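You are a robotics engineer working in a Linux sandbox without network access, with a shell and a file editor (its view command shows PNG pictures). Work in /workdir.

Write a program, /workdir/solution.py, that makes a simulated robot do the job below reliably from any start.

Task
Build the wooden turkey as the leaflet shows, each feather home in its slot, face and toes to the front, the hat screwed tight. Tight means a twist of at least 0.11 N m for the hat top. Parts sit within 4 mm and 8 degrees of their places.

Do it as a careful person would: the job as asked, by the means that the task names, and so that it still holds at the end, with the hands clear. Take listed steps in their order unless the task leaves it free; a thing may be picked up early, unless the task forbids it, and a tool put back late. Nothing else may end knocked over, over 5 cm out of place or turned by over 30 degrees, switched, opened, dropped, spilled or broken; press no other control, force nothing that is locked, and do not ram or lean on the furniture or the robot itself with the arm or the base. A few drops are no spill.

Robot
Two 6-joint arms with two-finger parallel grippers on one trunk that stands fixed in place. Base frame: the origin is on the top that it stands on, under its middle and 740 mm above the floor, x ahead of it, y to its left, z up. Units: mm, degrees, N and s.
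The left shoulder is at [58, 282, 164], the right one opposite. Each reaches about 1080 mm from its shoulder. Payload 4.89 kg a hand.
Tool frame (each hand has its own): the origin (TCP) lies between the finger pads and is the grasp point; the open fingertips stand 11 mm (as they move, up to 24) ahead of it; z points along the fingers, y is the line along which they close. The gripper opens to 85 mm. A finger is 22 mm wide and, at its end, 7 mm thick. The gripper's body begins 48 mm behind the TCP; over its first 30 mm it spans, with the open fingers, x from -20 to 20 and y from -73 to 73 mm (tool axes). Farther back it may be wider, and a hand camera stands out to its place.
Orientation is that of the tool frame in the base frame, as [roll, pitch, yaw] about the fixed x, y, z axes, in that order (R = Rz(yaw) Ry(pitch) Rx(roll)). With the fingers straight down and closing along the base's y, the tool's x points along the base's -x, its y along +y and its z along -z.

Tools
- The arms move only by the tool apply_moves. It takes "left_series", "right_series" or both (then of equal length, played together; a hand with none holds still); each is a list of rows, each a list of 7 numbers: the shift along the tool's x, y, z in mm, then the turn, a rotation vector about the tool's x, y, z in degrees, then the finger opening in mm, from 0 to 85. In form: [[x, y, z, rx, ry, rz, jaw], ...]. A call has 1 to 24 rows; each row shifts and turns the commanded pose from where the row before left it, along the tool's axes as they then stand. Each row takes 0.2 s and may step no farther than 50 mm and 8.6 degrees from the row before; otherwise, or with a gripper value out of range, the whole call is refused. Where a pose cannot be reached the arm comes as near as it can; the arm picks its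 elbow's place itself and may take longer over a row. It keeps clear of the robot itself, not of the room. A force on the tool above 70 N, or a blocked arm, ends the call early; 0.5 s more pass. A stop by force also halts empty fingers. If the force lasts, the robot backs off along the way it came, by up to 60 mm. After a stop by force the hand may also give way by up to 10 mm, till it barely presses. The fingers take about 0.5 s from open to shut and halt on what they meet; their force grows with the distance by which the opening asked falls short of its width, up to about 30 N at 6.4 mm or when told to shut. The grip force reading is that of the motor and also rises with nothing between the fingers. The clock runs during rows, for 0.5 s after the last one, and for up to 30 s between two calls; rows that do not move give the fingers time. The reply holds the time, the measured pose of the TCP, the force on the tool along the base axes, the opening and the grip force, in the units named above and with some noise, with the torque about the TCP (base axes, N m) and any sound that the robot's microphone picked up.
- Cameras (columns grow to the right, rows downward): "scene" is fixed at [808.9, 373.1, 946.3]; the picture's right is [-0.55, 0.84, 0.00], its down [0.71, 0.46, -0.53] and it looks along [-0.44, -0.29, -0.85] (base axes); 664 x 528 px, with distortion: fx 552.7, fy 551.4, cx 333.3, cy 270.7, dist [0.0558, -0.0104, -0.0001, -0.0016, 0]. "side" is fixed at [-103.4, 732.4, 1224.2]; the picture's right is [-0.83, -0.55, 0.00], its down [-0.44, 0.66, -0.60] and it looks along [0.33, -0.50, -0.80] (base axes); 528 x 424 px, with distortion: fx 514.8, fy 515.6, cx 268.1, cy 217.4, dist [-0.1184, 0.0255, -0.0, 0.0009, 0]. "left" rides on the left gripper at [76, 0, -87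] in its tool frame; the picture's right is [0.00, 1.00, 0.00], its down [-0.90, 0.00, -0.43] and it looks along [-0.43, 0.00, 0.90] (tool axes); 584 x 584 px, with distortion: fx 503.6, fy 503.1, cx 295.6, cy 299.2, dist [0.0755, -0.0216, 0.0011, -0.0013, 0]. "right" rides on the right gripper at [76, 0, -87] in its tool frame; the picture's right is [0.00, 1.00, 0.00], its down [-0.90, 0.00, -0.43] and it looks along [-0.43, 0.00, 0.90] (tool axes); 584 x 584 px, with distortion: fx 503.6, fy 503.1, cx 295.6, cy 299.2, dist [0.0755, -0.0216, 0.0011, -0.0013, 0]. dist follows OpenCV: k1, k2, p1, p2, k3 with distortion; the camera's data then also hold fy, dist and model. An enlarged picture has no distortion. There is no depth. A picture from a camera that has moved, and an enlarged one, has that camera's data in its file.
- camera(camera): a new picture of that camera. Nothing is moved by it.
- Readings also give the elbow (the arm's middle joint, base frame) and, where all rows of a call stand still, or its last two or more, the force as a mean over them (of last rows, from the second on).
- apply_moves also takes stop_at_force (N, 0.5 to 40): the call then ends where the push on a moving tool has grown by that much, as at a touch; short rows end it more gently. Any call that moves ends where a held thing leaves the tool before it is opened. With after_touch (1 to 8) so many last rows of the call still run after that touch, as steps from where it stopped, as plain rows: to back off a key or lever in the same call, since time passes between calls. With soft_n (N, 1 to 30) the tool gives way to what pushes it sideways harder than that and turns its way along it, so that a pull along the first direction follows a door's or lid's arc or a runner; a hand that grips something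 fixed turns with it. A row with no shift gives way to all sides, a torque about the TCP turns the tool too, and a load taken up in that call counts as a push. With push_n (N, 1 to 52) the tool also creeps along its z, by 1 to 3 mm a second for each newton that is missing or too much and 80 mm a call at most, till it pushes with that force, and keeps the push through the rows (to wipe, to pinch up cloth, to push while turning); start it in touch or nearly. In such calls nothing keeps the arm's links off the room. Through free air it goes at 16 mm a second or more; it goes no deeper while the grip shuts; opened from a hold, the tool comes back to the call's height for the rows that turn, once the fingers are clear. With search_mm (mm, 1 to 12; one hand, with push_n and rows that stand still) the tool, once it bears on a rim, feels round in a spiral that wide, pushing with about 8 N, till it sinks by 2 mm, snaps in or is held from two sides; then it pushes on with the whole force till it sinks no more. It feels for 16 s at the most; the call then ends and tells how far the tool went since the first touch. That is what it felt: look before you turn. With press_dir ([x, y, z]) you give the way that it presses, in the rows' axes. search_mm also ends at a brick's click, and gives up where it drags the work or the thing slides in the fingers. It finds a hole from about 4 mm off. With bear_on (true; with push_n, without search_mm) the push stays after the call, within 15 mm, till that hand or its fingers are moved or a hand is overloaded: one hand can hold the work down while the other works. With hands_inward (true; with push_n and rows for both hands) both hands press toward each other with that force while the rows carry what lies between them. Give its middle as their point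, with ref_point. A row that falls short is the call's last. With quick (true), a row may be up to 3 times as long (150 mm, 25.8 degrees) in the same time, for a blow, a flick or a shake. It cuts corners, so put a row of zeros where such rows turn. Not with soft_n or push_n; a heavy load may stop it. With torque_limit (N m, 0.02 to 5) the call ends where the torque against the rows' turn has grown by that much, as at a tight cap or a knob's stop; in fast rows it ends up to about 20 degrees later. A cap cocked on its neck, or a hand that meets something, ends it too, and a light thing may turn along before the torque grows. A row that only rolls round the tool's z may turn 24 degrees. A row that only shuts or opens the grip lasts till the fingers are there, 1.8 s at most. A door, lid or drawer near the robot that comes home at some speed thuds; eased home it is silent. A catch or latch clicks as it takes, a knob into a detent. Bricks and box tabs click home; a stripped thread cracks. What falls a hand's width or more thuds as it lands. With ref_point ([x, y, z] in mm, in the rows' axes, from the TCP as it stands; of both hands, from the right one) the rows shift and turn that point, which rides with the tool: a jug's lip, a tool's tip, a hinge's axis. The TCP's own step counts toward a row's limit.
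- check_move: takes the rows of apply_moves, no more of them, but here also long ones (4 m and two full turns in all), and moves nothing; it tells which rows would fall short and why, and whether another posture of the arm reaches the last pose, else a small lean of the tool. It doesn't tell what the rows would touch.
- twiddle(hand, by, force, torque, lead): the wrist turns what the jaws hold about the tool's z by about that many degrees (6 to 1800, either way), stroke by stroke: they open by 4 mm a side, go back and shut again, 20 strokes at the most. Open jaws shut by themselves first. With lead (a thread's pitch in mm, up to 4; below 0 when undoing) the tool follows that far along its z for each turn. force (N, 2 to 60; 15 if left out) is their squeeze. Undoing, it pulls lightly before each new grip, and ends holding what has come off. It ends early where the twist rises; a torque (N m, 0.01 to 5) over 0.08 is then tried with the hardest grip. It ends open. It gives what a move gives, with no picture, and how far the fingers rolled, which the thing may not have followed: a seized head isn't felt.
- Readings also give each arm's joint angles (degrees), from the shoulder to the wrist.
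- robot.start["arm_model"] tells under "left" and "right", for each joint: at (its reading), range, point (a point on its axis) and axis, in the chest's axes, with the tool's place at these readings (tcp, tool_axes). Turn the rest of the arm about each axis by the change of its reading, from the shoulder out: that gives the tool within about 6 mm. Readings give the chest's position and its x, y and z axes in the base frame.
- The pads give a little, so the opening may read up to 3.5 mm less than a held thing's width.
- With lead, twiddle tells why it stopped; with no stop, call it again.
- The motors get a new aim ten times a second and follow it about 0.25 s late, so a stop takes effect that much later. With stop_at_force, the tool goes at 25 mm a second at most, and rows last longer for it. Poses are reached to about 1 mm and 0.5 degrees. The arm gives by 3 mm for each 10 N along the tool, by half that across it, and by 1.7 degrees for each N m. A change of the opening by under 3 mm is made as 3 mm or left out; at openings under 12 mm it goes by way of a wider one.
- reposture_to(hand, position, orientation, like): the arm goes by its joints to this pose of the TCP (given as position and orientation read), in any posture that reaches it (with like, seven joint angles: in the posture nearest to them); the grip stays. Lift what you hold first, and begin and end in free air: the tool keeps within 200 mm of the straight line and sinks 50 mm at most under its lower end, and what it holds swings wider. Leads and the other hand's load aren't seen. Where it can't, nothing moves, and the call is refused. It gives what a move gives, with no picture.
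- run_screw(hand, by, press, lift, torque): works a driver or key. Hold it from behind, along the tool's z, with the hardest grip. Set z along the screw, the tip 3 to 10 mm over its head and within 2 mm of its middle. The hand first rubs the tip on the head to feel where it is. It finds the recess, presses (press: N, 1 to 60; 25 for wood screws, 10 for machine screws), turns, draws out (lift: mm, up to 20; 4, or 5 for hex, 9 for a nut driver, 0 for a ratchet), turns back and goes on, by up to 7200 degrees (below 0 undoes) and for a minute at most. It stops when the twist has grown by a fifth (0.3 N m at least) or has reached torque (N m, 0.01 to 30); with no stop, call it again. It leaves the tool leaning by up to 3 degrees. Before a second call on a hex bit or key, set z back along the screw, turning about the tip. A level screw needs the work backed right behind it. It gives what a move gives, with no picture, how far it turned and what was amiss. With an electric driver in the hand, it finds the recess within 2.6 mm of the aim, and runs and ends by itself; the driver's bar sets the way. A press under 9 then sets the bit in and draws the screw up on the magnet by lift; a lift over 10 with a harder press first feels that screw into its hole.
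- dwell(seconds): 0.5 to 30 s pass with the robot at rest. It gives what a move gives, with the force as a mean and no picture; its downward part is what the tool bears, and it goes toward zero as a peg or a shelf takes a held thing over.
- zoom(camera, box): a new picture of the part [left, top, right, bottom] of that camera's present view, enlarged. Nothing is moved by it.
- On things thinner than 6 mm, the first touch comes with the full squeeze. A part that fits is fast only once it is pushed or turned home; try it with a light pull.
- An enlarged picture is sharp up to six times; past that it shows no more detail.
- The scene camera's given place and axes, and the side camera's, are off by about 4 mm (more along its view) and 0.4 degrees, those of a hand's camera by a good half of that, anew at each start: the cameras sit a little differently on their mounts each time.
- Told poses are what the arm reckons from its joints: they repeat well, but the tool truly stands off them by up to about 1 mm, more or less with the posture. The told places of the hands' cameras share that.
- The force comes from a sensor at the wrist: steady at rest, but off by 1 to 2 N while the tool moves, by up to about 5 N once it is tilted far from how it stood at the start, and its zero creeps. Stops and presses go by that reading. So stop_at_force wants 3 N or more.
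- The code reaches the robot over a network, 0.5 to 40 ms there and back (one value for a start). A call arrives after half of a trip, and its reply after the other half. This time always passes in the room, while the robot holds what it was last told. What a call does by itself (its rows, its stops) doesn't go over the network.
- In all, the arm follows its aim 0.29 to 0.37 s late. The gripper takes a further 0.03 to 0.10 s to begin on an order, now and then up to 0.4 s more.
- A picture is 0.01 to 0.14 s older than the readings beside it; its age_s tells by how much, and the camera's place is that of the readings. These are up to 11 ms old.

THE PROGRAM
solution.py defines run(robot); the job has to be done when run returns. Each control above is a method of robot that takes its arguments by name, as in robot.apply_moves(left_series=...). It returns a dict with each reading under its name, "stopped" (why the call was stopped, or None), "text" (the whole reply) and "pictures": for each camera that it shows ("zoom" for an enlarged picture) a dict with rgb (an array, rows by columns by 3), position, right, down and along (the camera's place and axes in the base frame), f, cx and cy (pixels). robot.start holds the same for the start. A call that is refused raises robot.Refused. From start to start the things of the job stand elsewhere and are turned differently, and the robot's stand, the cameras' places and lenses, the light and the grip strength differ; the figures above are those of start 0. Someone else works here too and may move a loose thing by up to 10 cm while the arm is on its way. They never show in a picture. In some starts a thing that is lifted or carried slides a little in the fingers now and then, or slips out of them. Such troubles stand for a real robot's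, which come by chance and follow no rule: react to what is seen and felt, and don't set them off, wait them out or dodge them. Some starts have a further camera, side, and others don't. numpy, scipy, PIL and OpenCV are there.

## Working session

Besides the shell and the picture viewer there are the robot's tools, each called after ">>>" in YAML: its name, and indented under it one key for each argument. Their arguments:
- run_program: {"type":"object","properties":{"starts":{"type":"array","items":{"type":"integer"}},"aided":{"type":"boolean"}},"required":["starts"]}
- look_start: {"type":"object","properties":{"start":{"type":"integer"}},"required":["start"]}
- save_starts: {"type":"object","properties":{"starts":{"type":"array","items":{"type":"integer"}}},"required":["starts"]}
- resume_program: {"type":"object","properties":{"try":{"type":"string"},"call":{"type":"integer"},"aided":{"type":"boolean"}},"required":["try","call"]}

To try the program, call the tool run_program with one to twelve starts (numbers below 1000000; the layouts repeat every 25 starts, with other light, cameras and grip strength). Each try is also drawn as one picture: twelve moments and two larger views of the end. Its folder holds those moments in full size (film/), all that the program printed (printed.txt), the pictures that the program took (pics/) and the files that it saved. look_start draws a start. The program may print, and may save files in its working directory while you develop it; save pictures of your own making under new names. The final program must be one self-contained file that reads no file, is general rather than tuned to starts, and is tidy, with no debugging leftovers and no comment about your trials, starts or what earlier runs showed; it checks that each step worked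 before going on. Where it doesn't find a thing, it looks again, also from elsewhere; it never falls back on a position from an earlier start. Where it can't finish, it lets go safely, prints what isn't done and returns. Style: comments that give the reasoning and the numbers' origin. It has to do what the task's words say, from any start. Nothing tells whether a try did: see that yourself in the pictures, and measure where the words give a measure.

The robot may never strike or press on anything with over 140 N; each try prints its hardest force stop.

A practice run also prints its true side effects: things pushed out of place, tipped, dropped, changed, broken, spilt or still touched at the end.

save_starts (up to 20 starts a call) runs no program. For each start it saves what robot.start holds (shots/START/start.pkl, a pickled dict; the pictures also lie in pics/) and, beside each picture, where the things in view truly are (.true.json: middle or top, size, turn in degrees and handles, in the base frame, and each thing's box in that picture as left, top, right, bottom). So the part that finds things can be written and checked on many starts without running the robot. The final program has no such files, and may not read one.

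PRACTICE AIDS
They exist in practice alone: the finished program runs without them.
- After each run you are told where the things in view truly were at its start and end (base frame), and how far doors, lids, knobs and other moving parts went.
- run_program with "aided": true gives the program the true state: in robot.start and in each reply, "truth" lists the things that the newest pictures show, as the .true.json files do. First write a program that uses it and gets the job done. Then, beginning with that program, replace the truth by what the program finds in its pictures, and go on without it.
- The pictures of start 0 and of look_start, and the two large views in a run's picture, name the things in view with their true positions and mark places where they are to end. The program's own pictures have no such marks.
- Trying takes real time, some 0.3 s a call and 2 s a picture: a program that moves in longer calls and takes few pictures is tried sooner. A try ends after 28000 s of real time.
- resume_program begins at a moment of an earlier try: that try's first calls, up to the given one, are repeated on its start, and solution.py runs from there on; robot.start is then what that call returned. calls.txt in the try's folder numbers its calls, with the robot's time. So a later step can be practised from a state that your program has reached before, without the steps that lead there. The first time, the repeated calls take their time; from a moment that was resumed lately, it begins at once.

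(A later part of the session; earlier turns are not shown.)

```bash
cd /workdir && cat src/d_things.py src/d_z_robot.py
```

```text
# ---------------------------------------------------------------- the kit
# All sizes were measured in enlarged pictures of the parts.

BASE_TOP, HUB_RADIUS, POST_Y, SHOULDER_TOP, STUD_TOP = 20.0, 70.0, -43.0, 142.0, 163.0
BACK_ROW, FRONT_ROW = 63.0, 27.0
QUILL, SLOT_DEPTH = 31.0, 22.0
RACK_TOP, RACK_FLOOR = 25.0, 7.0
HOLE = 10.8  # the square holes; the post is 10 mm wide


def slot_pose(row, angle):
    """A slot's mouth in the stand's frame (x across, y to the back); its z points out of it."""
    return shift(0, row, BASE_TOP) @ turn(y=angle) @ shift(z=HUB_RADIUS)


def stand_shape():
    base = np.vstack([block((-110, 110), (-90, 90), (1.5, BASE_TOP - 1.5)),
                      block((-108.5, 108.5), (-88.5, 88.5), (0, BASE_TOP))])
    arc = [slot_pose(0, angle)[[0, 2], 3] for angle in range(-90, 91, 5)]
    post = block((-5, 5), (POST_Y - 5, POST_Y + 5), (BASE_TOP, SHOULDER_TOP))
    stud = lathed([(2.9, SHOULDER_TOP), (2.9, STUD_TOP - 1), (1.9, STUD_TOP)], 12) + [0, POST_Y, 0]
    slots = [opening(slot_pose(row, angle) @ shift(z=-0.1), 10.4, 8.4)
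             for row, last in ((BACK_ROW, 54), (FRONT_ROW, 45)) for angle in range(-last, last + 1, 18)]
    return Shape([base, slab(arc, 1, (13, 77)), post, stud], slots, pitch=3.0)


def feather_shape(length, width):
    """Its origin is the quill's tip, z runs up the feather and y through it."""
    blade = [(5 + (width / 2 - 5) * wide if wide > 0 else 2, QUILL + (length - QUILL) * up)
             for up, wide in ((0.16, 0.32), (0.4, 0.71), (0.55, 0.91), (0.71, 1), (0.81, 0.96),
                              (0.9, 0.68), (0.97, 0.27), (1, 0))]
    quill = [(3.5, 0), (5, 1.5), (5, QUILL)]
    return Shape([slab(mirrored(half), 1, (-4, 4)) for half in (blade + quill[2:], quill)])


def rack_shape(length, places):
    holes = [opening(shift(x, y, RACK_TOP), 11, 9) for x, y in places]
    return Shape([block((-length / 2, length / 2), (-52, 52), (0, RACK_TOP))], holes, pitch=3.0)


def square_holes(height, under=0.0):
    return [opening(shift(z=height), HOLE, HOLE), opening(shift(z=under) @ turn(x=180), HOLE, HOLE)]


# The parts for the post have their origin on the hole's axis in their lowest face, and
# their front toward -y, as they sit on the stand.

def feet_shape():
    pieces = [mirrored([(20, 16), (27, -12), (27.3, -16)])]
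    for side in (-1, 1):
        pieces += [[(side * x, y) for x, y in piece] for piece in (
            [(12, -16), (27.3, -16), (28.3, -28), (10.5, -29)], [(23, -28), (28.3, -28), (28.8, -36.5)],
            [(16, -28.7), (23, -28.3), (20, -42.5)], [(10.5, -29), (16, -28.7), (9.2, -39.5)])]
    return Shape([slab(piece, 2, (0, 10)) for piece in pieces], square_holes(10), pitch=1.5)


def wings_shape():
    outline = mirrored([(14, 48), (24, 36), (27, 20), (20, 0)])
    plates = [slab(outline, 0, (side * 31, side * 39)) for side in (-1, 1)]
    return Shape([block((-31, 31), (-14, 14), (40, 48))] + plates, square_holes(48, 40))


def head_shape():
    beak = apply(shift(0, -18, 17) @ turn(x=90), lathed([(5.7, 0), (0.6, 15)], 8))
    eyes = [apply(shift(side * 7.7, -18, 26) @ turn(x=90), lathed([(4.4, -0.5), (4.4, 1.5), (2.5, 3.3)], 8))
            for side in (-1, 1)]
    return Shape([lathed(barrel(21, 12, 36)), beak] + eyes, square_holes(36), pitch=1.5)


def on_card(spots):
    """Points of a card's print (to the right of its middle, up from its foot); it leans by 30."""
    return np.array([(up / 2, -right, 2 + 0.866 * up) for right, up in spots])


def card_shape(width, height):
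    face = on_card([(right, up) for right in (-width / 2, width / 2) for up in (0, height)])
    return Shape([np.vstack([face, face + [2, 0, -1]])], pitch=6.0)


# Colours are logarithms relative to the grey table top: brightness, red over green and green
# over blue. They are means over many pictures, in which the table stands for white.
COLOURS = {
    "oak": (-0.68, 0.40, 0.54), "pine": (-0.50, 0.23, 0.37), "brown": (-0.79, 0.29, 0.20),
    "dark brown": (-0.90, 0.18, 0.11), "black": (-1.08, 0.01, -0.02), "white": (0.08, 0.03, 0.03),
    "hole": (-1.2, 0.03, 0.05), "beak": (-0.45, 0.16, 0.62), "feet": (-0.54, 0.65, 0.65),
    "paper": (0.12, 0.02, 0.03), "printed oak": (-1.0, 0.37, 0.31), "printed pine": (-0.25, 0.19, 0.22),
    "red": (-0.65, 0.90, 0.08), "orange": (-0.41, 0.62, 0.58), "yellow": (-0.30, 0.20, 1.03),
    "green": (-0.62, -0.42, 0.48), "purple": (-0.55, 0.35, -0.53), "cream": (0.08, 0.05, 0.12),
    "blue": (-0.57, -0.28, -0.47)}


@dataclass(eq=False)
class Kind:
    """What a thing looks like."""
    name: str
    shape: Shape
    patches: list  # (colour, points that show it); the first one leads the search
    blob: tuple  # radii of a disc that this colour fills and of a ring that it leaves free
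    period: int = 360  # it looks the same again after this turn about its z
    bulk: Shape = None  # the room that it takes, where that differs from its shape

    @property
    def colour(self):
        return self.patches[0][0]


def plain_kind(name, shape, colour, blob, period=360, extra=()):
    return Kind(name, shape, [(colour, shape.inner_points())] + list(extra), blob, period)


def card_kind(name, width, height, patches, blob):
    shape = card_shape(width, height)
    margin = [(side * (width / 2 - 5), up) for side in (-1, 1) for up in range(15, height, 30)]
    foot = block((0, 0.62 * height), (-width / 2, width / 2), (0, 3))  # under its struts
    return Kind(name, shape, [(colour, on_card(spots)) for colour, spots in patches + [("paper", margin)]],
                blob, bulk=Shape([np.vstack([shape.corners[0], foot])], pitch=50.0))


LONG_PLACES = [(x, -32) for x in (-84, -28, 28, 84)] + [(x, 32) for x in (-56, 0, 56)]
SHORT_PLACES = [(x, -32) for x in (-60, -12, 36)] + [(x, 32) for x in (-36, 12, 60)]
LONG_SHAPE, SHORT_SHAPE = feather_shape(135, 36), feather_shape(88, 28)

STAND = plain_kind("stand", stand_shape(), "oak", (75, 150))
LONG_RACK = plain_kind("long rack", rack_shape(212, LONG_PLACES), "pine", (50, 120))
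SHORT_RACK = plain_kind("short rack", rack_shape(164, SHORT_PLACES), "pine", (50, 100), 180)
LEAFLET = card_kind("leaflet", 420, 305, [
    ("printed oak", [(right, up) for right in (126, 138, 172, 182) for up in (23, 35, 46)]),
    ("printed oak", [(-180, 203), (-150, 197), (-125, 207), (-140, 228), (20, 26), (60, 20), (80, 30)]),
    ("printed pine", [(-185, 105), (-120, 110), (-130, 122), (-90, 105), (20, 105)])], (16, 50))
COLOUR_CARD = card_kind("colour card", 300, 225, [
    ("oak", [(-45, 18), (45, 18), (0, 15), (0, 35), (0, 62), (-30, 48), (30, 48)]),
    ("red", [(-110, 98), (110, 98), (-97, 88), (97, 88)]), ("green", [(0, 145), (0, 165)]),
    ("yellow", [(-44, 152), (44, 152)]), ("blue", [(-15, 115), (15, 115)])], (20, 75))

FEET = plain_kind("feet", feet_shape(), "feet", (20, 42))
BODY = plain_kind("body", Shape([lathed(barrel(29, 18, 56))], square_holes(56)), "brown", (23, 40), 90)
WINGS = plain_kind("wings", wings_shape(), "dark brown", (22, 55), 180)
COLLAR = Kind("collar", Shape([lathed([(14.4, 0), (16, 2), (16, 12), (14.4, 14)])], square_holes(14), 1.5),
              [("hole", ring(2, 14, 4)), ("white", ring(11, 14, 12))], (4, 11), 90)
HEAD = plain_kind("head", head_shape(), "brown", (16, 31),
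                  extra=[("beak", np.array([(0, -24, 17), (0, -27, 17)]))])
BRIM = plain_kind("brim", Shape([lathed([(26, 0), (26, 6)])], [(ring(3.4, 6, 12), Z), (ring(3.4, 0, 12), -Z)]),
                  "black", (22, 33), 1)
HAT = Kind("hat", Shape([lathed([(16, 0), (16, 9.7), (13.6, 26.8), (12.6, 27.8)])], pitch=1.5),
           [("black", lathed([(9, 16), (9, 24), (3, 22)], 8))], (11, 25), 1)
RACK_PLACES = {LONG_RACK: LONG_PLACES, SHORT_RACK: SHORT_PLACES}


def fan(size, shape, colours):
    # A feather has some 3 mm of play at its top, so the gripper may brush it.
    core = Shape([solid * [0.85, 0.1, 0.965] for solid in shape.corners], pitch=50.0)
    kinds = {colour: Kind(f"{size} {colour} feather", shape, [(colour, shape.inner_points())], (11, 42), 180, core)
             for colour in colours}
    return [kinds[colour] for colour in colours]


# Each rack's feathers from one end of their row to the other, as the colour card shows them.
FAN = {LONG_RACK: fan("long", LONG_SHAPE, ("red", "orange", "yellow", "green", "yellow", "orange", "red")),
       SHORT_RACK: fan("short", SHORT_SHAPE, ("purple", "cream", "blue", "blue", "cream", "purple"))}
FEATHERS = FAN[LONG_RACK] + FAN[SHORT_RACK]


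# ---------------------------------------------------------------- the robot's own bulk

def finger_reach(opening):
    """How far the fingertips stand ahead of the TCP: they swing on links 57.5 mm long."""
    return math.sqrt(57.5 ** 2 - (opening / 2 - 5.5) ** 2) - 33


def pad_solids(opening):
    tip = finger_reach(opening)
    half = [(8 + 3 * math.cos(a), tip - 3 + 3 * math.sin(a)) for a in np.radians([0, 30, 60, 90])]
    outline = mirrored(half + [(11, tip - 37.5)])
    return [slab(outline, 1, (side * opening / 2, side * (opening / 2 + 6.3))) for side in (-1, 1)]


def link(a, b, radius):
    """The outline of a bar between two pins."""
    return np.vstack([ring(radius, 0, 8)[:, :2] + pin for pin in (a, b)])


FINGER_SOLIDS = 12  # so many of the gripper's solids are its fingers; they come first


@lru_cache(None)
def gripper_solids(opening):
    """The gripper in the tool frame; the linkage was measured in pictures of one hand by the other."""
    pad, tip = opening / 2, finger_reach(opening)
    swing = math.radians(40) - math.asin((pad - 5.5) / 57.5)
    crank = np.array([30.6, -83.5]) + 31.7 * np.array([math.cos(swing - 0.12), math.sin(swing - 0.12)])
    knuckle, heel = (pad + 7.5, tip - 44.5), (pad + 25.5, tip - 51)
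    finger = [([(pad + 6, tip - 6), (pad + 10.5, tip - 6), (pad + 13.5, tip - 12), (pad + 14, tip - 44),
                (pad + 2, tip - 44)], 7.5),
              (link(knuckle, heel, 6.2), 13.5), (link(knuckle, (13.2, -77.5), 6), 19),
              (link(heel, crank, 6.2), 13.5), (link(crank, (30.6, -83.5), 7), 13.5)]
    solids = pad_solids(opening) + [slab(np.multiply(outline, (side, 1)), 0, (-half, half))
                                    for outline, half in finger for side in (-1, 1)]
    palm = np.vstack([block((-19, 19), (-15, 15), (-48, -48)), block((-20, 20), (-37, 37), (-78, -78))])
    housing = np.vstack([block((-20, 20), (-37, 37), (-78, -78)), lathed([(40, -96), (40, -150)], 12)])
    camera = apply(shift(*CAMERA_AT) @ turn(y=-CAMERA_LEAN), block((-16, 16), (-16, 16), (-32, 1)))
    return solids + [palm, housing, camera, block((30, 82), (-12, 12), (-128, -104)),
                     block((-59, -30), (-18, 18), (-129, -84))]


def surface_points(solids, pitch):
    """Points over the faces of convex solids, about one in each cell of a grid with that pitch."""
    points = []
    for solid in solids:
        for a, b, c in solid[ConvexHull(solid).simplices]:
            count = math.ceil(max(np.linalg.norm([a - b, b - c, c - a], axis=1)) / pitch * 1.5)
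            i, j = np.tril_indices(count + 1)
            points.append(a + np.outer(i / count, b - a) + np.outer(j / count, c - b))
    points = np.vstack(solids + points)  # the corners come first, so they are kept
    return points[np.unique(np.floor(points / pitch), axis=0, return_index=True)[1]]


LUMP = 24
NO_LUMPS = np.zeros((0, LUMP, 3))


def lumped(points):
    """The points in compact groups of equal size, which can be ruled out as a whole: (groups, LUMP, 3)."""
    if len(points) <= LUMP:
        return np.resize(points, (1, LUMP, 3))
    points = points[np.argsort(points[:, np.ptp(points, axis=0).argmax()])]
    half = LUMP * math.ceil(len(points) / LUMP / 2)
    return np.vstack([lumped(points[:half]), lumped(points[half:])])


@lru_cache(None)
def gripper_lumps(opening, pitch):
    """The gripper's surface: the fingers at that pitch, and the rest more coarsely."""
    solids = gripper_solids(opening)
    return np.vstack([lumped(surface_points(solids[:FINGER_SOLIDS], pitch)),
                      lumped(surface_points(solids[FINGER_SOLIDS:], max(pitch, 8)))])


def with_radii(middles, radii):
    """Balls as (x, y, z, radius)."""
    return np.concatenate([middles, np.broadcast_to(radii, middles.shape[:-1])[..., None]], -1)


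def beads(a, b, radius, count):
    """Balls in a row from a to b, for any number of postures."""
    share = np.arange(count)[:, None] / (count - 1)
    return with_radii(np.asarray(a)[..., None, :] * (1 - share) + np.asarray(b)[..., None, :] * share, radius)


def arm_balls(hand, joints):
    """Balls that hold the arm from its shoulder to its flange, (n, balls, 4), and the tool's poses."""
    points, tools = forward(hand, joints)
    base, shoulder, elbow, inner_elbow, wrist_1, wrist_2, wrist_3, tcp = points.transpose(1, 0, 2)
    side, down, ahead = unit(shoulder - base), unit(wrist_3 - wrist_2), tools[:, :3, 2]
    return np.concatenate([
        beads(base, shoulder + 18 * side, 66, 5), beads(shoulder, elbow, 54, 12)[:, 1:],
        beads(elbow + 18 * side, inner_elbow, 63, 5), beads(inner_elbow, wrist_1, 45, 12)[:, 1:],
        beads(wrist_1 - 22 * side, wrist_2, 45, 5), beads(wrist_2 - 25 * down, wrist_3, 45, 5),
        beads(wrist_3 - 25 * ahead, tcp - 135 * ahead, 45, 5)], 1), tools


ELBOW_BALL, WRIST_BALL, HAND_BALL = 16, 32, 47  # where each begins in the row of balls
# By check_move's answers, the robot keeps this far off itself, and farther off its shoulders and elbows.
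SELF_MARGIN = 8.0
PADDING = np.outer([12] * 5 + [8] * 8 + [25] * 8 + [0] * 26, [0, 0, 0, 1])


def hand_balls(tools):
    """Balls that hold the open gripper and its camera, for keeping off the robot itself."""
    local = np.array([(0, 0, -100, 58), (0, 40, -55, 42), (0, -40, -55, 42), (0, 40, -5, 26),
                      (0, -40, -5, 26), (0, 0, 0, 28), (80, 0, -103, 30)], float)
    return with_radii(placed(tools, local[:, :3]), local[:, 3])


# The mast between the arms with its foot, clamp and head, and the arms' pedestals.
MAST = np.vstack([beads((0, 0, 15), (0, 0, 60), 58, 3), beads((-115, 0, 112), (72, 0, 112), 38, 9),
                  beads((0, 0, 130), (-165, 0, 900), 26, 32), [(-130, 0, 860, 90)]])
PEDESTALS = {hand: beads(BASE * (1, side, 0), BASE * (1, side, 0.75), 72, 4)
             for hand, side in zip(HANDS, (1, -1))}
```

```bash
cd /workdir && cat src/e_vision.py src/f_search.py
```

```text
# ---------------------------------------------------------------- pictures

TABLE = np.array([(-90.0, -760.0), (690.0, 760.0)])  # bounds within which the table top lies
CLEAR_EDGE = 0.12  # an edge's contrast over two pixels; grain gives about 0.04


class View:
    """A picture without distortion and the pose of its camera (x right, y down, z ahead)."""

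    def __init__(self, picture):
        self.rgb = np.asarray(picture["rgb"], np.uint8)
        self.f, self.centre = picture["f"], np.array([picture["cx"], picture["cy"]])
        if picture.get("dist") is not None:
            seen, flat = (np.array([[self.f, 0, self.centre[0]], [0, fy, self.centre[1]], [0, 0, 1]])
                          for fy in (picture.get("fy", self.f), self.f))
            maps = cv2.initUndistortRectifyMap(seen, np.array(picture["dist"], float), None, flat,
                                               self.rgb.shape[1::-1], cv2.CV_32FC1)
            self.rgb = cv2.remap(self.rgb, *maps, cv2.INTER_CUBIC, borderMode=cv2.BORDER_REPLICATE)
        self.size = np.array(self.rgb.shape[1::-1])
        # Logarithms make contrast independent of the light; the 16 keeps down grain in the dark.
        self.log = cv2.GaussianBlur(np.log(self.rgb + np.float32(16)), (0, 0), 0.7)
        self.pose = shift(*picture["position"])
        axes = np.c_[picture["right"], picture["down"], picture["along"]]
        self.pose[:3, :3] = Rotation.from_matrix(axes).as_matrix()
        self.depth = np.full(self.rgb.shape[:2], np.inf, np.float32)  # of the robot, where it shows
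        self.white = None  # the table's colour
        self.flows = {}

    def project(self, points):
        """The pixels of points and their depths."""
        local = apply(inv(self.pose), points)
        return self.f * local[..., :2] / np.maximum(local[..., 2:], 1) + self.centre, local[..., 2]

    def rays(self, pixels):
        flat = (np.asarray(pixels, float) - self.centre) / self.f
        return np.concatenate([flat, np.ones_like(flat[..., :1])], -1) @ self.pose[:3, :3].T

    def paint(self, image, solid, value, rim=3):
        """Fills the outline of a convex solid, and rim pixels round it."""
        pixels, depths = self.project(solid)
        if np.sum(depths > 15) > 2:
            hull = cv2.convexHull(np.clip(pixels[depths > 15], -2e4, 2e4).astype(np.int32))
            cv2.fillConvexPoly(image, hull, value)
            cv2.polylines(image, [hull], True, value, 2 * rim)

    def note_robot(self, balls, own_gripper):
        ball = lathed([(0.5, -0.87), (1.03, 0), (0.5, 0.87)], 10) @ self.pose[:3, :3].T
        depths = self.project(balls[:, :3])[1]
        for index in np.argsort(-depths):
            if depths[index] > 1.2 * balls[index, 3]:
                self.paint(self.depth, balls[index, :3] + ball * balls[index, 3], depths[index])
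        for solid in own_gripper:
            self.paint(self.depth, solid, 0.0, rim=round(self.f / 200))

    def note_white(self, default):
        """Takes the pale, greyish pixels within the table's bounds for the table's colour."""
        pixels = np.stack(np.meshgrid(*[np.arange(5, size, 10) for size in self.size]), -1).reshape(-1, 2)
        rays = self.rays(pixels)
        spots = self.pose[:3, 3] + rays * self.pose[2, 3] / np.maximum(-rays[:, 2:], 0.01)
        free = np.all((spots[:, :2] > TABLE[0]) & (spots[:, :2] < TABLE[1]), 1)
        colours = self.log[pixels[:, 1], pixels[:, 0]][free & np.isinf(self.depth[pixels[:, 1], pixels[:, 0]])]
        grey = colours[(np.ptp(colours, axis=1) < 0.33) & (colours.mean(1) > 4.5)]
        self.white = np.median(grey, 0) if len(grey) > 150 else default

    def shows(self, pixels, depths, depth_image=None):
        """Which points, as projected, lie in the picture and not behind the robot."""
        inside = np.all((pixels > 3) & (pixels < self.size - 4), -1) & (depths > 15)
        column, row = np.moveaxis(np.clip(pixels, 0, self.size - 1).astype(int), -1, 0)
        return inside & (depths < (self.depth if depth_image is None else depth_image)[row, column])

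    def sees(self, points, screens=()):
        seen = self.shows(*self.project(points))
        for shape, pose in screens:
            if seen.any():
                back = inv(pose)
                seen[seen] = ~shape.hides(apply(back, self.pose[:3, 3]), apply(back, points[seen]))
        return seen

    def tints(self, pixels):
        """The colours at pixels, in the terms of COLOURS."""
        return (self.sample(self.log, pixels) - self.white) @ np.array(
            [[1 / 3, 1, 0], [1 / 3, -1, 1], [1 / 3, 0, -1]], np.float32)

    def edge_flow(self, blur):
        """The edges as vectors at twice the angle of their normals, so that clutter cancels in the blur."""
        if blur not in self.flows:
            x, y = (cv2.Sobel(self.log, -1, *order, scale=0.25) for order in ((1, 0), (0, 1)))
            flow = np.dstack([np.sum(x * x - y * y, 2), np.sum(2 * x * y, 2)])
            flow /= np.linalg.norm(flow, axis=2, keepdims=True) + CLEAR_EDGE ** 2
            self.flows[blur] = cv2.GaussianBlur(flow, (0, 0), blur) * blur
        return self.flows[blur]

    def sample(self, image, pixels):
        pixels = pixels.astype(np.float32)
        flat = pixels.reshape(len(pixels), -1, 2)
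        out = cv2.remap(image, flat[..., 0], flat[..., 1], cv2.INTER_LINEAR, borderMode=cv2.BORDER_REPLICATE)
        return out.reshape(pixels.shape[:-1] + image.shape[2:])


@dataclass
class Trace:
    """Edge samples of a shape in one view, and the edges that the picture has across each."""
    view: View
    points: np.ndarray  # in the shape's frame
    across: np.ndarray  # unit normals in the picture
    weight: np.ndarray
    scale: np.ndarray  # pixels for each mm
    found: np.ndarray = None  # (samples, 4): places of the picture's edges along across
    strength: np.ndarray = None  # their contrast, from 0 to 1


def visible_edges(view, shape, pose, screens=(), most=400):
    """The outline, creases and marks of a shape that the view shows at this pose."""
    eye = apply(inv(pose), view.pose[:3, 3])
    toward = unit(eye - shape.points)
    facing_a, facing_b = np.sum(toward * shape.normal_a, 1), np.sum(toward * shape.normal_b, 1)
    outline = facing_a * facing_b < 0
    inner = (shape.is_crease | shape.is_mark) & (np.minimum(facing_a, facing_b) > 0.2)
    chosen = np.flatnonzero(outline | inner)
    chosen = chosen[view.sees(apply(pose, shape.points[chosen]), [(shape, pose), *screens])]
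    chosen = chosen[np.linspace(0, len(chosen) - 1, min(most, len(chosen))).astype(int)]
    points = apply(pose, shape.points[chosen])
    pixels, depths = view.project(points)
    run = view.project(points + shape.tangents[chosen] @ pose[:3, :3].T)[0] - pixels
    scale = view.f / depths
    # Creases often have next to no contrast; edges seen end-on count for little.
    weight = np.where(outline | shape.is_mark, 1.0, 0.3)[chosen] * np.minimum(
        shape.length[chosen] * np.linalg.norm(run, axis=1) / scale, 1.0)
    return Trace(view, shape.points[chosen], unit(run[:, ::-1] * [1, -1]), weight, scale)


def find_edges(trace, pose, reach):
    """Looks across each sample, reach mm to either side, for the four clearest edges."""
    view, across = trace.view, trace.across
    pixels = view.project(apply(pose, trace.points))[0]
    half = int(np.clip(reach * np.median(trace.scale), 4, 60))
    line = pixels[:, None] + np.arange(-half - 2, half + 3)[:, None] * across[:, None]
    sideways = (across[:, ::-1] * [1, -1])[:, None]
    profile = sum(view.sample(view.log, line + k * sideways) for k in (-1.5, 0, 1.5)) / 3
    slope = np.linalg.norm(profile[:, 2:] - profile[:, :-2], axis=2)
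    before, here, after = slope[:, :-2], slope[:, 1:-1], slope[:, 2:]
    peaks = np.where((here >= before) & (here > after), here, 0)
    place = np.arange(-half, half + 1) + (before - after) / 2 / np.minimum(before + after - 2 * here, -1e-6)
    best = np.argsort(-peaks, 1)[:, :4]
    peaks = np.take_along_axis(peaks, best, 1)
    trace.found = np.take_along_axis(place, best, 1) + np.sum(pixels * across, 1)[:, None]
    trace.strength = peaks ** 2 / (peaks ** 2 + CLEAR_EDGE ** 2)


def pull(trace, pose, blur):
    """How far (mm) the picture's edges lie off the samples, how surely, and the derivatives.

    Edges within about blur mm attract. The derivatives are by a step of the shape in its own
    axes and by a step of the camera in its own."""
    view = trace.view
    relative = inv(view.pose) @ pose
    local = apply(relative, trace.points)
    pixels = view.f * local[:, :2] / local[:, 2:] + view.centre
    miss = (trace.found - np.sum(pixels * trace.across, 1)[:, None]) / trace.scale[:, None]
    spread = np.maximum(blur, 0.8 / trace.scale)[:, None]
    likely = trace.strength * np.exp(-0.5 * np.minimum((miss / spread) ** 2, 50))
    total = likely.sum(1) + 1e-9
    normal = np.c_[trace.across, -np.sum(trace.across * local[:, :2], 1) / local[:, 2]]
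    own = normal @ relative[:3, :3]
    by_shape = np.c_[own, np.radians(np.cross(trace.points, own))]
    by_camera = -np.c_[normal, np.radians(np.cross(local, normal))]
    return np.sum(likely * miss, 1) / total, likely.max(1), by_shape, by_camera


@dataclass
class Fit:
    pose: np.ndarray
    match: float  # the share of the expected edges that the pictures have
    count: float  # how many edge samples that is reckoned from


def best_of(fits):
    return max(fits, key=lambda fit: fit.match)


def fit_pose(shape, pose, views, doubt, screens=(), reach=4.0, finest=0.25, frame=None):
    """Moves a shape until its edges lie on those of the pictures.

    doubt is how far the given pose may be wrong: mm along and degrees about the axes of frame,
    which is the pose itself if left out."""
    first, inside = pose, np.eye(4) if frame is None else inv(frame) @ pose
    carry = np.kron(np.eye(2), inside[:3, :3])  # from a step in the shape's axes to one in frame's
    carry[:3, 3:] = np.radians(np.cross(inside[:3, 3], inside[:3, :3].T).T)
    stiffness = carry.T @ np.diag(1 / np.square(doubt)) @ carry
    match = count = 0.0
    for reach in np.geomspace(reach, max(3 * finest, 0.6), 3):
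        traces = [visible_edges(view, shape, pose, screens) for view in views]
        traces = [trace for trace in traces if len(trace.points) > 5]
        if not traces:
            return Fit(first, 0.0, 0.0)
        for trace in traces:
            find_edges(trace, pose, 1.5 * reach)
        for blur in np.geomspace(reach * 0.7, reach / 3, 4):
            matrix, vector = stiffness.copy(), -stiffness @ step_between(first, pose)
            match = count = 0.0
            for trace in traces:
                miss, sure, slopes, _ = pull(trace, pose, blur)
                weight = trace.weight * sure / (sure + 0.15) * sure / np.maximum(blur, 0.8 / trace.scale) ** 2
                matrix += slopes.T @ (weight[:, None] * slopes)
                vector += slopes.T @ (weight * miss)
                match, count = match + trace.weight @ sure, count + trace.weight.sum()
            pose = pose @ stepped(np.linalg.solve(matrix, vector))
    return Fit(pose, match / count, count)


# ---------------------------------------------------------------- searching

def likeness(tints, colour):
    """How well tints go with a colour, from 0 to 1.

    Shade changes the brightness and gloss the saturation much more than either changes the hue."""
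    brightness, *chroma = COLOURS[colour]
    saturation = math.hypot(*chroma)
    along = unit(np.add(chroma, 1e-6))
    off = tints[..., 1:] - np.float32(chroma)
    misfit = (((tints[..., 0] - brightness) / 0.3) ** 2 + (off @ along / (0.05 + 0.2 * saturation)) ** 2
              + (off @ (along[::-1] * [1, -1]) / (0.05 + 0.06 * saturation)) ** 2)
    return 1 / (1 + (misfit / 4) ** 2)


def colour_scores(kind, poses, views, masks):
    """For each pose, how far the views show the kind's colours where they should be."""
    scores = []
    for colour, points in kind.patches:
        places = placed(poses, points)
        total, count = 0.0, 0.0
        for view, mask in zip(views, masks):
            pixels, depths = view.project(places)
            seen = view.shows(pixels, depths, mask)
            if seen.any():
                total = total + np.sum(likeness(view.tints(pixels), colour) * seen, 1)
                count = count + seen.sum(1)
        scores.append(np.zeros(len(poses)) + total / (count + 0.15 * len(points)))
    return 0.5 * scores[0] + 0.5 * np.mean(scores, 0)


def table_grid(region, cell, height):
    ranges = [np.arange(low, high, cell) for low, high in np.transpose(region)]
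    return np.stack(np.meshgrid(*ranges, [height], indexing="ij"), -1)[:, :, 0]


def blobs(kind, rest, views, masks, region, most):
    """Places on the table where the kind's leading colour makes a blob of its size."""
    colour, points = kind.patches[0]
    inner, outer = kind.blob
    cell = float(np.clip(inner / 4, 2.5, 6))
    grid = table_grid(region, cell, apply(rest, points)[:, 2].mean())
    total, count = np.zeros((2,) + grid.shape[:2], np.float32)
    for view, mask in zip(views, masks):
        pixels, depths = view.project(grid)
        # Steep views count most, as they show a thing where it stands.
        weight = view.shows(pixels, depths, mask) * unit(view.pose[:3, 3] - grid)[..., 2] ** 4
        total += weight * likeness(view.tints(pixels), colour)
        count += weight
    span = np.arange(-round(outer / cell) - 1, round(outer / cell) + 2) * cell
    radii = np.hypot(span, span[:, None])
    disc, rim = ((cv2.filter2D(total, -1, kernel / kernel.sum()) /
                  (cv2.filter2D(count, -1, kernel / kernel.sum()) + 0.1))
                 for kernel in (1.0 * (radii <= inner), 1.0 * (abs(radii - outer) <= cell)))
    contrast, places = disc - rim, []
    while len(places) < most and contrast.max() > 0.15:
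        places.append(grid[np.unravel_index(contrast.argmax(), contrast.shape)])
        contrast[np.linalg.norm(grid - places[-1], axis=-1) < max(outer * 0.7, 20)] = 0
    return places


def poses_round(kind, rest, place):
    """Poses to try for a blob, in groups of like yaw: (yaws, shifts, 4, 4)."""
    lead = apply(rest, kind.patches[0][1]).mean(0)
    period = kind.period if rest[2, 2] > 0.99 else 360
    span = np.linspace(-1, 1, 7) * max(kind.blob[0] * 0.4, 4)
    yaws = np.arange(0, period, 3 if kind.shape.radius > 80 else 15)
    poses = np.array([on_table(*place[:2], yaw) @ shift(-lead[0], -lead[1]) @ rest for yaw in yaws])
    return poses[:, None] + np.array([shift(x, y) - np.eye(4) for x in span for y in span])


def fit_on_table(shape, pose, views, screens, reach, finest=0.4):
    """Fits a thing that keeps its way of lying: it may only slide and turn on the table."""
    middle = apply(pose, shape.middle)
    frame = shift(*middle[:2])
    return fit_pose(shape, pose, views, [3 * reach, 3 * reach, 0.4, 0.1, 0.1, 15], screens, reach, finest, frame)


def slide_onto_edges(shape, pose, views, screens, span):
    """The pose, slid by up to span mm and turned a little, at which most edges run the right way."""
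    middle, steps = shift(*apply(pose, shape.middle)[:2]), np.linspace(-span, span, 13)
    turns = np.linspace(-1, 1, 5) * min(math.degrees(span / 2 / shape.radius), 12)
    poses = np.array([middle @ turn(z=yaw) @ inv(middle) @ pose for yaw in turns])
    poses = (poses[:, None] + np.array([shift(x, y) - np.eye(4) for x in steps for y in steps])).reshape(-1, 4, 4)
    scores = np.zeros(len(poses))
    for view in views:
        trace = visible_edges(view, shape, pose, screens, most=120)
        if len(trace.points) > 5:
            pixels, depths = view.project(placed(poses, trace.points))
            flow = view.sample(view.edge_flow(round(1 + span / 9 * np.median(trace.scale))), pixels)
            x, y = trace.across.T
            scores += (flow[..., 0] * (x * x - y * y) + flow[..., 1] * 2 * x * y) * view.shows(pixels, depths) @ trace.weight
    return poses[scores.argmax()]


def masks_of(views, screens):
    """Depth images in which the robot and the things already known hide what lies behind them."""
    masks = [view.depth.copy() for view in views]
    for view, mask in zip(views, masks):
        for shape, pose in screens:
            for solid in shape.corners:
                view.paint(mask, apply(pose, solid), 0.0, rim=1)
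    return masks


def search(kind, shape, views, screens, region, rests=(np.eye(4),), most=4):
    """The likeliest place of a thing in the region: a Fit whose match includes its colours."""
    masks = masks_of(views, screens)
    span = float(np.clip(shape.radius / 4, 8, 30))

    def tried(start):
        start = slide_onto_edges(shape, start, views, screens, span)
        fit = fit_on_table(shape, start, views, screens, span / 5 + 1, 0.7)
        fit.match *= colour_scores(kind, fit.pose[None], views, masks)[0] * fit.count / (fit.count + 15)
        return fit

    fits = [Fit(None, 0.0, 0.0)]
    for rest in rests:
        for place in blobs(kind, rest, views, masks, region, most):
            poses = poses_round(kind, rest, place)
            scores = colour_scores(kind, poses.reshape(-1, 4, 4), views, masks).reshape(poses.shape[:2])
            by_yaw = scores.max(1)
            for _ in range(4):
                yaw = by_yaw.argmax()
                if by_yaw[yaw] < max(0.3, 0.8 * scores.max(), best_of(fits).match):
                    break
                start = poses[yaw, scores[yaw].argmax()]
                fits.append(tried(start))
                by_yaw[[gap(start, pose)[1] < 20 for pose in poses[:, 0]]] = 0
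    # An outline often fits nearly as well when it is turned by quarters, so these are tried too.
    best = best_of(fits)
    if best.pose is not None:
        middle = shift(*apply(best.pose, shape.middle if shape.radius > 45 else np.zeros(3))[:2])
        fits += [tried(middle @ turn(z=yaw) @ inv(middle) @ best.pose) for yaw in range(0, kind.period, 90)]
    return best_of(fits)


def table_bounds(views):
    """The range of x and y in which the table's plane looks grey in the views."""
    grid = table_grid(TABLE, 10, 0)
    grey = count = 0
    for view in views:
        pixels, depths = view.project(grid)
        seen, tints = view.shows(pixels, depths), view.tints(pixels)
        grey = grey + seen * (np.linalg.norm(tints[..., 1:], axis=-1) < 0.09) * (tints[..., 0] > -0.5)
        count = count + seen
    plain = cv2.erode(np.uint8(grey > 0.6 * count), np.ones((5, 5), np.uint8))
    spots = grid[plain > 0][:, :2]
    return np.array([spots.min(0) - 20, spots.max(0) + 20]) if len(spots) > 2000 else TABLE
```

```bash
cd /workdir && cat src/g_clear.py src/h_rig.py src/i_scene.py
```

```text
# ---------------------------------------------------------------- keeping clear

FAR = 30.0  # distances are not reckoned beyond this
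ON_THE_WAY = 16.0  # kept free between places: the arm lags and so cuts corners
AT_WORK = 1.5  # kept free on the slow, straight way to a grip or a seat
LEVERS = np.radians([750, 750, 550, 350, 350, 150])  # mm of the hand for a degree of each joint
CHAIRS = (Shape([block((700, 1200), (-900, 900), (-50, 250))], pitch=500.0), np.eye(4))
# An idle arm stands upright with its hand high, turned to wherever it is out of the way.
PARKED = [np.array([heading, lean, 50.0 - lean, 90.0, 90.0, 0.0])
          for lean in (-5.0, -25.0) for heading in (0, -25, 25, -50, 50, -75, 75, -100, 100)]


def robot_balls(hand, joints):
    """Balls round an arm and its hand, as wide as the robot keeps off itself, and the tool's poses."""
    balls, tools = arm_balls(hand, joints)
    return np.concatenate([balls + PADDING, hand_balls(tools)], 1), tools


def ball_gap(a, b):
    """The least distance between two sets of balls, for each posture."""
    squares = (np.sum(a[..., :3] ** 2, -1)[..., None] + np.sum(b[..., :3] ** 2, -1)[..., None, :]
               - 2 * a[..., :3] @ b[..., :3].swapaxes(-1, -2))
    return (np.sqrt(abs(squares)) - a[..., 3, None] - b[..., None, :, 3]).min((-1, -2))


@lru_cache(None)
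def shape_lumps(shape):
    return lumped(surface_points(shape.corners, 8.0))


class Room:
    """All that one arm has to keep clear of: things as (shape, pose), and the robot itself."""

    def __init__(self, hand, obstacles, idle_joints=None):
        self.hand = hand
        self.shapes, poses = zip(CHAIRS, *obstacles)
        self.backs = np.array([inv(pose) for pose in poses])
        self.lows, self.highs = (np.array([getattr(shape, end) for shape in self.shapes])[:, None]
                                 for end in ("low", "high"))
        self.fixed = np.vstack([MAST, PEDESTALS[other(hand)]])
        if idle_joints is not None:
            self.fixed = np.vstack([self.fixed, robot_balls(other(hand), idle_joints)[0][0]])

    def slack(self, joints, lumps, load=NO_LUMPS):
        """For each posture, the least distance to anything.

        lumps are the gripper's surface and load the held thing's, both in the tool frame."""
        balls, tools = robot_balls(self.hand, joints)
        lumps = np.vstack([load, lumps])
        middles = lumps.mean(1)
        bounds = with_radii(placed(tools, middles), np.linalg.norm(lumps - middles[:, None], axis=2).max(1))
        balls = np.concatenate([balls, bounds[:, :len(load)]], 1)
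        own = [ball_gap(balls, self.fixed), ball_gap(balls[:, WRIST_BALL - 5:], PEDESTALS[self.hand]),
               ball_gap(balls[:, WRIST_BALL + 5:], balls[:, :ELBOW_BALL]),
               ball_gap(balls[:, HAND_BALL:], balls[:, ELBOW_BALL:WRIST_BALL])]
        links = balls[:, :HAND_BALL] - PADDING + [0, 0, 0, 5]
        lowest = (tools[:, 2, :3] @ lumps.reshape(-1, 3).T).min(1) + tools[:, 2, 3]
        # The fingertips may come right down to the table.
        slack = np.min([lowest + AT_WORK, (links[..., 2] - links[..., 3]).min(1), np.min(own, 0) - SELF_MARGIN], 0)
        slack = np.minimum(slack, np.minimum(wrist_ahead(joints) - LEAST_AHEAD, FAR))
        # Only what comes near a thing's bounding box is looked at closely.
        bounds = np.concatenate([bounds, links], 1)
        local = placed(self.backs, bounds[..., :3].reshape(-1, 3))
        boxed = np.linalg.norm(local - np.clip(local, self.lows, self.highs), axis=2) - bounds[..., 3].ravel()
        boxed = boxed.reshape(-1, *bounds.shape[:2])
        for index in np.argsort(boxed.min((1, 2))):
            shape, back = self.shapes[index], self.backs[index]
            posture, ball = np.nonzero(boxed[index] < slack[:, None])
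            if len(ball):
                near = bounds[posture, ball]
                distance = shape.distance(apply(back, near[:, :3])) - near[:, 3]
                fine = (ball < len(lumps)) & (distance < slack[posture])
                poses = back @ tools[posture[fine]]
                points = lumps[ball[fine]] @ poses[:, :3, :3].swapaxes(1, 2) + poses[:, None, :3, 3]
                distance[fine] = shape.distance(points).min(1)
                np.minimum.at(slack, posture, distance)
        return slack


def travel(change):
    """Roughly how far the hand goes for a change of the joints."""
    return np.linalg.norm(change * LEVERS, axis=-1)


def route(room, start, goal, lumps, load):
    """Postures from start to goal with free ways between them, or None.

    It is the shortest way over a growing set of way points; only the legs of the way that is
    shortest so far are checked."""
    ends = np.array([start, goal])
    at_ends = room.slack(ends, lumps, load)

    def is_free(postures):
        # Near an end that lies in a tight place, the margin grows from what it is there.
        need = (at_ends - 1 + 0.1 * travel(postures[:, None] - ends)).min(1)
        return room.slack(postures, lumps, load) >= np.minimum(need, ON_THE_WAY)

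    def leg_is_free(a, b):
        postures = np.linspace(a, b, 2 + int(travel(b - a) / 14))
        return all(is_free(postures[first::4]).all() for first in (2, 0, 1, 3) if first < len(postures))

    tools = forward(room.hand, ends)[1]
    fresh = [inverse(room.hand, shift(z=up) @ tool) for tool in tools for up in (50, 110, 200, 320)]
    fresh += [inverse(room.hand, tool @ shift(z=-back)) for tool in tools for back in (60, 140)]
    fresh = [posture for posture in fresh if posture is not None]
    nodes, known, dice = ends, {}, np.random.default_rng(0)
    for spread in (8, 15, 25, 35):
        fresh += [np.r_[a[0], b[1:]] for a in ends for b in (*ends, PARKED[0], (a + PARKED[0]) / 2)]
        fresh += list(start + np.outer(dice.uniform(-0.1, 1.1, 30), goal - start)
                      + dice.normal([0, -0.6, -0.4, 0, 0, 0], 1, (30, 6)) * spread)
        fresh = np.unique(np.clip(fresh, JOINT_LOW, JOINT_HIGH), axis=0)
        nodes, fresh = np.vstack([nodes, fresh[is_free(fresh)]]), []
        costs = travel(nodes[:, None] - nodes) + 60  # each halt costs some time
        for (a, b), free in known.items():
            costs[a, b] = costs[a, b] if free else 0
        for _ in range(120):
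            before = dijkstra(costs, indices=1, return_predecessors=True)[1]
            way = [0]
            while before[way[-1]] >= 0:
                way.append(before[way[-1]])
            if way == [0]:
                break
            for a, b in zip(way, way[1:]):
                if (a, b) not in known:
                    known[a, b] = known[b, a] = leg_is_free(nodes[a], nodes[b])
                if not known[a, b]:
                    costs[a, b] = costs[b, a] = 0
                    break
            else:
                return nodes[way]
    return None


# ---------------------------------------------------------------- the robot

ROW_SHIFT, ROW_TURN = 46.0, 8.2  # a little under what one row may step
TOUCH = 5.0  # N; above the force reading's error in motion, and too little to shift the stand
OPEN = 85


class Setback(Exception):
    """A step went wrong; the job may still be done by looking again and trying anew."""


class Arm:
    def __init__(self, hand, reply):
        self.hand = hand
        self.read(reply)
        self.aim = self.pose  # the commanded pose, from which the next rows start
        self.jaw = OPEN  # the commanded opening
        self.lens = np.eye(4)  # from the camera's told pose to its true one
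        self.camera = None  # a picture's pose in the tool frame, and its f, cx and cy
        self.load = None

    def read(self, reply):
        self.pose = shift(*reply[f"{self.hand}_position"])
        self.pose[:3, :3] = Rotation.from_euler("xyz", reply[f"{self.hand}_orientation"], degrees=True).as_matrix()
        self.joints = np.delete(reply[f"{self.hand}_joint angles"], 2)
        self.width = reply[f"{self.hand}_grip_width"]
        self.force = np.array(reply[f"{self.hand}_contact_force"])

    @property
    def opening(self):
        return int(np.clip(round(self.width), 0, OPEN))


def straight(a, b, row_shift=ROW_SHIFT, row_turn=ROW_TURN):
    """The poses of the rows on the straight way from a to b."""
    step = step_between(a, b)
    count = math.ceil(max(np.linalg.norm(step[:3]) / row_shift, np.linalg.norm(step[3:]) / row_turn, 1))
    return [a @ stepped(step * (row + 1) / count) for row in range(count)]


def by_joints(hand, a, b):
    """The poses of the rows that turn all joints evenly from posture a to posture b."""
    fine = forward(hand, np.linspace(a, b, 200))[1]
    moves = np.linalg.norm(np.diff(fine[:, :3, 3], axis=0), axis=1) / ROW_SHIFT
    turns = np.degrees(np.diff(fine[:, :3, :3], axis=0).reshape(-1, 9))
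    done = np.r_[0, np.cumsum(np.maximum(moves, np.linalg.norm(turns, axis=1) / math.sqrt(2) / ROW_TURN) + 1e-6)]
    shares = np.interp(np.linspace(0, done[-1], math.ceil(done[-1]) + 1), done, np.linspace(0, 1, 200))
    return list(forward(hand, a + np.outer(shares[1:], b - a))[1])


class Rig:
    """The robot's controls, in terms of poses and views."""

    def __init__(self, robot):
        self.robot = robot
        self.arms = {hand: Arm(hand, robot.start) for hand in HANDS}
        self.whites = {hand: np.log(np.full(3, 170.0)) for hand in HANDS}

    def call(self, control, **arguments):
        try:
            reply = getattr(self.robot, control)(**arguments)
        except self.robot.Refused as refusal:
            raise Setback(f"{control} was refused: {refusal}") from None
        if "left_position" in reply:
            for arm in self.arms.values():
                arm.read(reply)
        return reply

    def follow(self, arm, poses, **options):
        """Moves through the poses, one row each. Returns why it stopped early, or None."""
        rows = [[*map(float, step_between(a, b)), float(arm.jaw)] for a, b in zip([arm.aim, *poses], poses)]
        for first in range(0, len(rows), 24):
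            reply = self.call("apply_moves", **{f"{arm.hand}_series": rows[first:first + 24]}, **options)
            if reply["stopped"]:
                arm.aim = arm.pose
                return reply["stopped"]
        arm.aim = poses[-1]
        return None

    def move(self, arm, poses):
        """Moves through free air, and makes sure that the hand got there."""
        stopped = self.follow(arm, [*poses, poses[-1]])
        distance, angle = gap(arm.aim, arm.pose)
        # Poses are reached to about 1 mm; what is more was left over from a touch or a push.
        if distance > 1.2 or angle > 0.8:
            arm.aim = arm.pose
        if stopped or distance > 15 or angle > 5:
            raise Setback(f"the {arm.hand} arm did not get through: {stopped or 'it fell short'}")

    def glide(self, arm, pose, row_shift=20.0):
        self.move(arm, straight(arm.aim, pose, row_shift, 5.0))

    def feel(self, arm, pose, force=TOUCH):
        """Goes straight toward a pose till it touches something. Returns how far short it ended."""
        self.follow(arm, straight(arm.aim, pose, 5.0, 2.0), stop_at_force=force)
        return gap(arm.pose, pose)[0]

    def set_jaw(self, arm, opening):
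        arm.jaw = int(np.clip(opening, 0, OPEN))
        self.follow(arm, [arm.aim])

    def calibrate(self, arm):
        """Finds where the hand's camera truly sits, from the outline of the open finger pads."""
        picture = self.call("camera", camera=arm.hand)["pictures"][arm.hand]
        view = View(picture)
        arm.camera = inv(arm.pose) @ view.pose, view.f, view.centre
        close = self.look(arm, apply(arm.pose, np.vstack(pad_solids(OPEN))), masked=False)
        pads = fit_pose(Shape(pad_solids(arm.width), pitch=1.0), arm.pose, [view, close],
                        [2, 2, 2, 0.1, 0.1, 0.1], reach=3, finest=0.15)
        if pads.match > 0.25:
            arm.lens = inv(view.pose) @ arm.pose @ inv(pads.pose) @ view.pose

    def look(self, arm, points=None, masked=True):
        """A view from the hand: the whole picture, or an enlarged one that holds the points."""
        if points is None:
            view = View(self.call("camera", camera=arm.hand)["pictures"][arm.hand])
        else:
            mount, f, centre = arm.camera
            local = apply(inv(arm.pose @ mount), points)
            pixels = f * local[:, :2] / np.maximum(local[:, 2:], 20) + centre
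            # A sixth of the picture is as sharp as it gets.
            size = int(np.clip(np.ptp(pixels, axis=0).max() + 24, 98, 2 * centre.min() - 30))
            corner = np.clip((pixels.min(0) + pixels.max(0) - size) / 2, 0, 2 * centre.min() - 30 - size).astype(int)
            box = [*map(int, corner), *map(int, corner + size)]
            view = View(self.call("zoom", camera=arm.hand, box=box)["pictures"]["zoom"])
        view.pose = view.pose @ arm.lens
        if masked:
            idle = self.arms[other(arm.hand)]
            balls = [MAST, *PEDESTALS.values(), arm_balls(idle.hand, idle.joints)[0][0], hand_balls(idle.pose[None])[0],
                     arm_balls(arm.hand, arm.joints)[0][0, :WRIST_BALL + 5]]
            fingers = gripper_solids(arm.opening)[:FINGER_SOLIDS]
            view.note_robot(np.vstack(balls), [apply(arm.pose, solid) for solid in fingers])
        if points is None:
            view.note_white(self.whites[arm.hand])
            self.whites[arm.hand] = view.white
        else:
            view.white = self.whites[arm.hand]
        return view


# ---------------------------------------------------------------- where things are

FOUND = 0.2  # a search's least score, edges times colours
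SURE = 0.33  # from this score on, no second look is needed
IN_PLACE = 0.42  # the least share of its edges that a thing shows in a close view
NUDGE = 130.0  # someone may move a thing by 100 mm


@dataclass(eq=False)
class Thing:
    kind: Kind
    local: np.ndarray = None  # its pose in its carrier's frame; None while it is lost
    carrier: object = None  # a rack, the stand or an arm; None stands for the table
    built: bool = False  # it sits in its place in the turkey

    @property
    def pose(self):
        return self.local if self.carrier is None else self.carrier.pose @ self.local

    @property
    def base(self):
        """The thing on the table that it moves with."""
        return self.carrier.base if isinstance(self.carrier, Thing) else self

    @property
    def middle(self):
        return apply(self.pose, self.kind.shape.middle)

    @property
    def corners(self):
        return apply(self.pose, np.vstack(self.kind.shape.corners))

    def put(self, pose, carrier=None):
        self.carrier = carrier
        self.local = pose if carrier is None else inv(carrier.pose) @ pose


class Scene:
    """The things on the table, as last seen."""

    def __init__(self):
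        self.stand, self.cards = Thing(STAND), [Thing(COLOUR_CARD), Thing(LEAFLET)]
        self.racks = [Thing(LONG_RACK), Thing(SHORT_RACK)]
        self.parts = {kind: Thing(kind) for kind in (FEET, BODY, WINGS, HEAD, BRIM, HAT, COLLAR)}
        self.feathers = [Thing(kind, shift(*place, RACK_FLOOR), rack) for rack in self.racks
                         for kind, place in zip(FAN[rack.kind], RACK_PLACES[rack.kind])]
        # Large things come first: once found, they keep their colours from being taken for small ones.
        self.loose = [self.stand, *self.racks, *self.cards, *self.parts.values()]
        self.votes = {}  # for each feather, how much it has looked like each colour
        self.region = TABLE

    def known(self, but=()):
        return [thing for thing in self.loose + self.feathers if thing.base.local is not None and thing not in but]

    def obstacles(self, but=()):
        return [(thing.kind.bulk or thing.kind.shape, thing.pose) for thing in self.known(but)]

    def screens(self, but=()):
        return [(thing.kind.shape, thing.pose) for thing in self.known(but)]

    def riders(self, thing):
        return [rider for rider in self.loose + self.feathers if rider.carrier is thing]

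    def whole(self, thing):
        """The shape of a thing with all that it carries."""
        solids = [apply(rider.local, solid) for rider in self.riders(thing) for solid in rider.kind.shape.corners]
        return Shape(thing.kind.shape.corners + solids, thing.kind.shape.marks, 4.0) if solids else thing.kind.shape

    def search(self, thing, views, region, rests=(np.eye(4),), most=4):
        region = np.clip(region, *self.region)
        but = [thing, *self.riders(thing)]
        screens = self.screens(but) + [(card.kind.bulk, card.pose) for card in self.known(but) if card in self.cards]
        return search(thing.kind, self.whole(thing), views, screens, region, rests, most)

    def refit(self, thing, views):
        """Fits a thing on the table at about its last place."""
        shape, screens = thing.kind.shape, self.screens([thing])
        pose = settled(shape, thing.pose)
        fit = fit_on_table(shape, pose, views, screens, 3.0)
        if fit.match < 0.6:
            pose = slide_onto_edges(shape, pose, views, screens, 12.0)
            fit = best_of([fit, fit_on_table(shape, pose, views, screens, 3.0)])
        return fit

    def follow(self, thing, views):
        """Updates a thing on the table, also if it has been moved. Tells whether the views show it."""
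        fit = self.refit(thing, views)
        if self.score(thing, fit, views) < SURE:
            moved = self.search(thing, views, thing.middle[:2] + [[-NUDGE], [NUDGE]], [rest_of(thing.pose)])
            if moved.match > max(FOUND, 1.2 * self.score(thing, fit, views)):
                thing.put(moved.pose)
                fit = self.refit(thing, views)
        seen = self.score(thing, fit, views) > FOUND
        if seen:
            thing.put(fit.pose)
        return seen

    def score(self, thing, fit, views):
        masks = masks_of(views, self.screens([thing]))
        return fit.match * fit.count / (fit.count + 15) * colour_scores(thing.kind, fit.pose[None], views, masks)[0]

    def share_seen(self, thing, view):
        return view.sees(apply(thing.pose, thing.kind.patches[0][1]), self.screens([thing])).mean()

    def sort_feathers(self, rack, views):
        """Shares out the colours that a rack holds among its feathers, by how these have looked."""
        feathers = self.riders(rack)
        kinds = [feather.kind for feather in feathers]
        for feather in feathers:
            points = apply(feather.pose, feather.kind.patches[0][1])
            votes = self.votes.setdefault(feather, dict.fromkeys(COLOURS, 0.0))
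            for view in views:
                pixels, depths = view.project(points)
                weight = view.sees(points, self.screens([feather])) * view.f / depths
                for colour in votes:
                    votes[colour] += likeness(view.tints(pixels), colour) @ weight
        table = np.array([[self.votes[feather][kind.colour] for kind in kinds] for feather in feathers])
        for row, column in zip(*linear_sum_assignment(table / (table.sum(1, keepdims=True) + 1), maximize=True)):
            feathers[row].kind = kinds[column]


def rest_of(pose):
    """How a thing lies, without its place on the table."""
    return shift(-pose[0, 3], -pose[1, 3]) @ pose


def settled(shape, pose):
    """The pose without the little lean and lift that a fit leaves."""
    if pose[2, 2] > 0.999:
        pose = on_table(*pose[:2, 3], yaw_of(pose))
    return shift(z=-apply(pose, np.vstack(shape.corners))[:, 2].min()) @ pose
```

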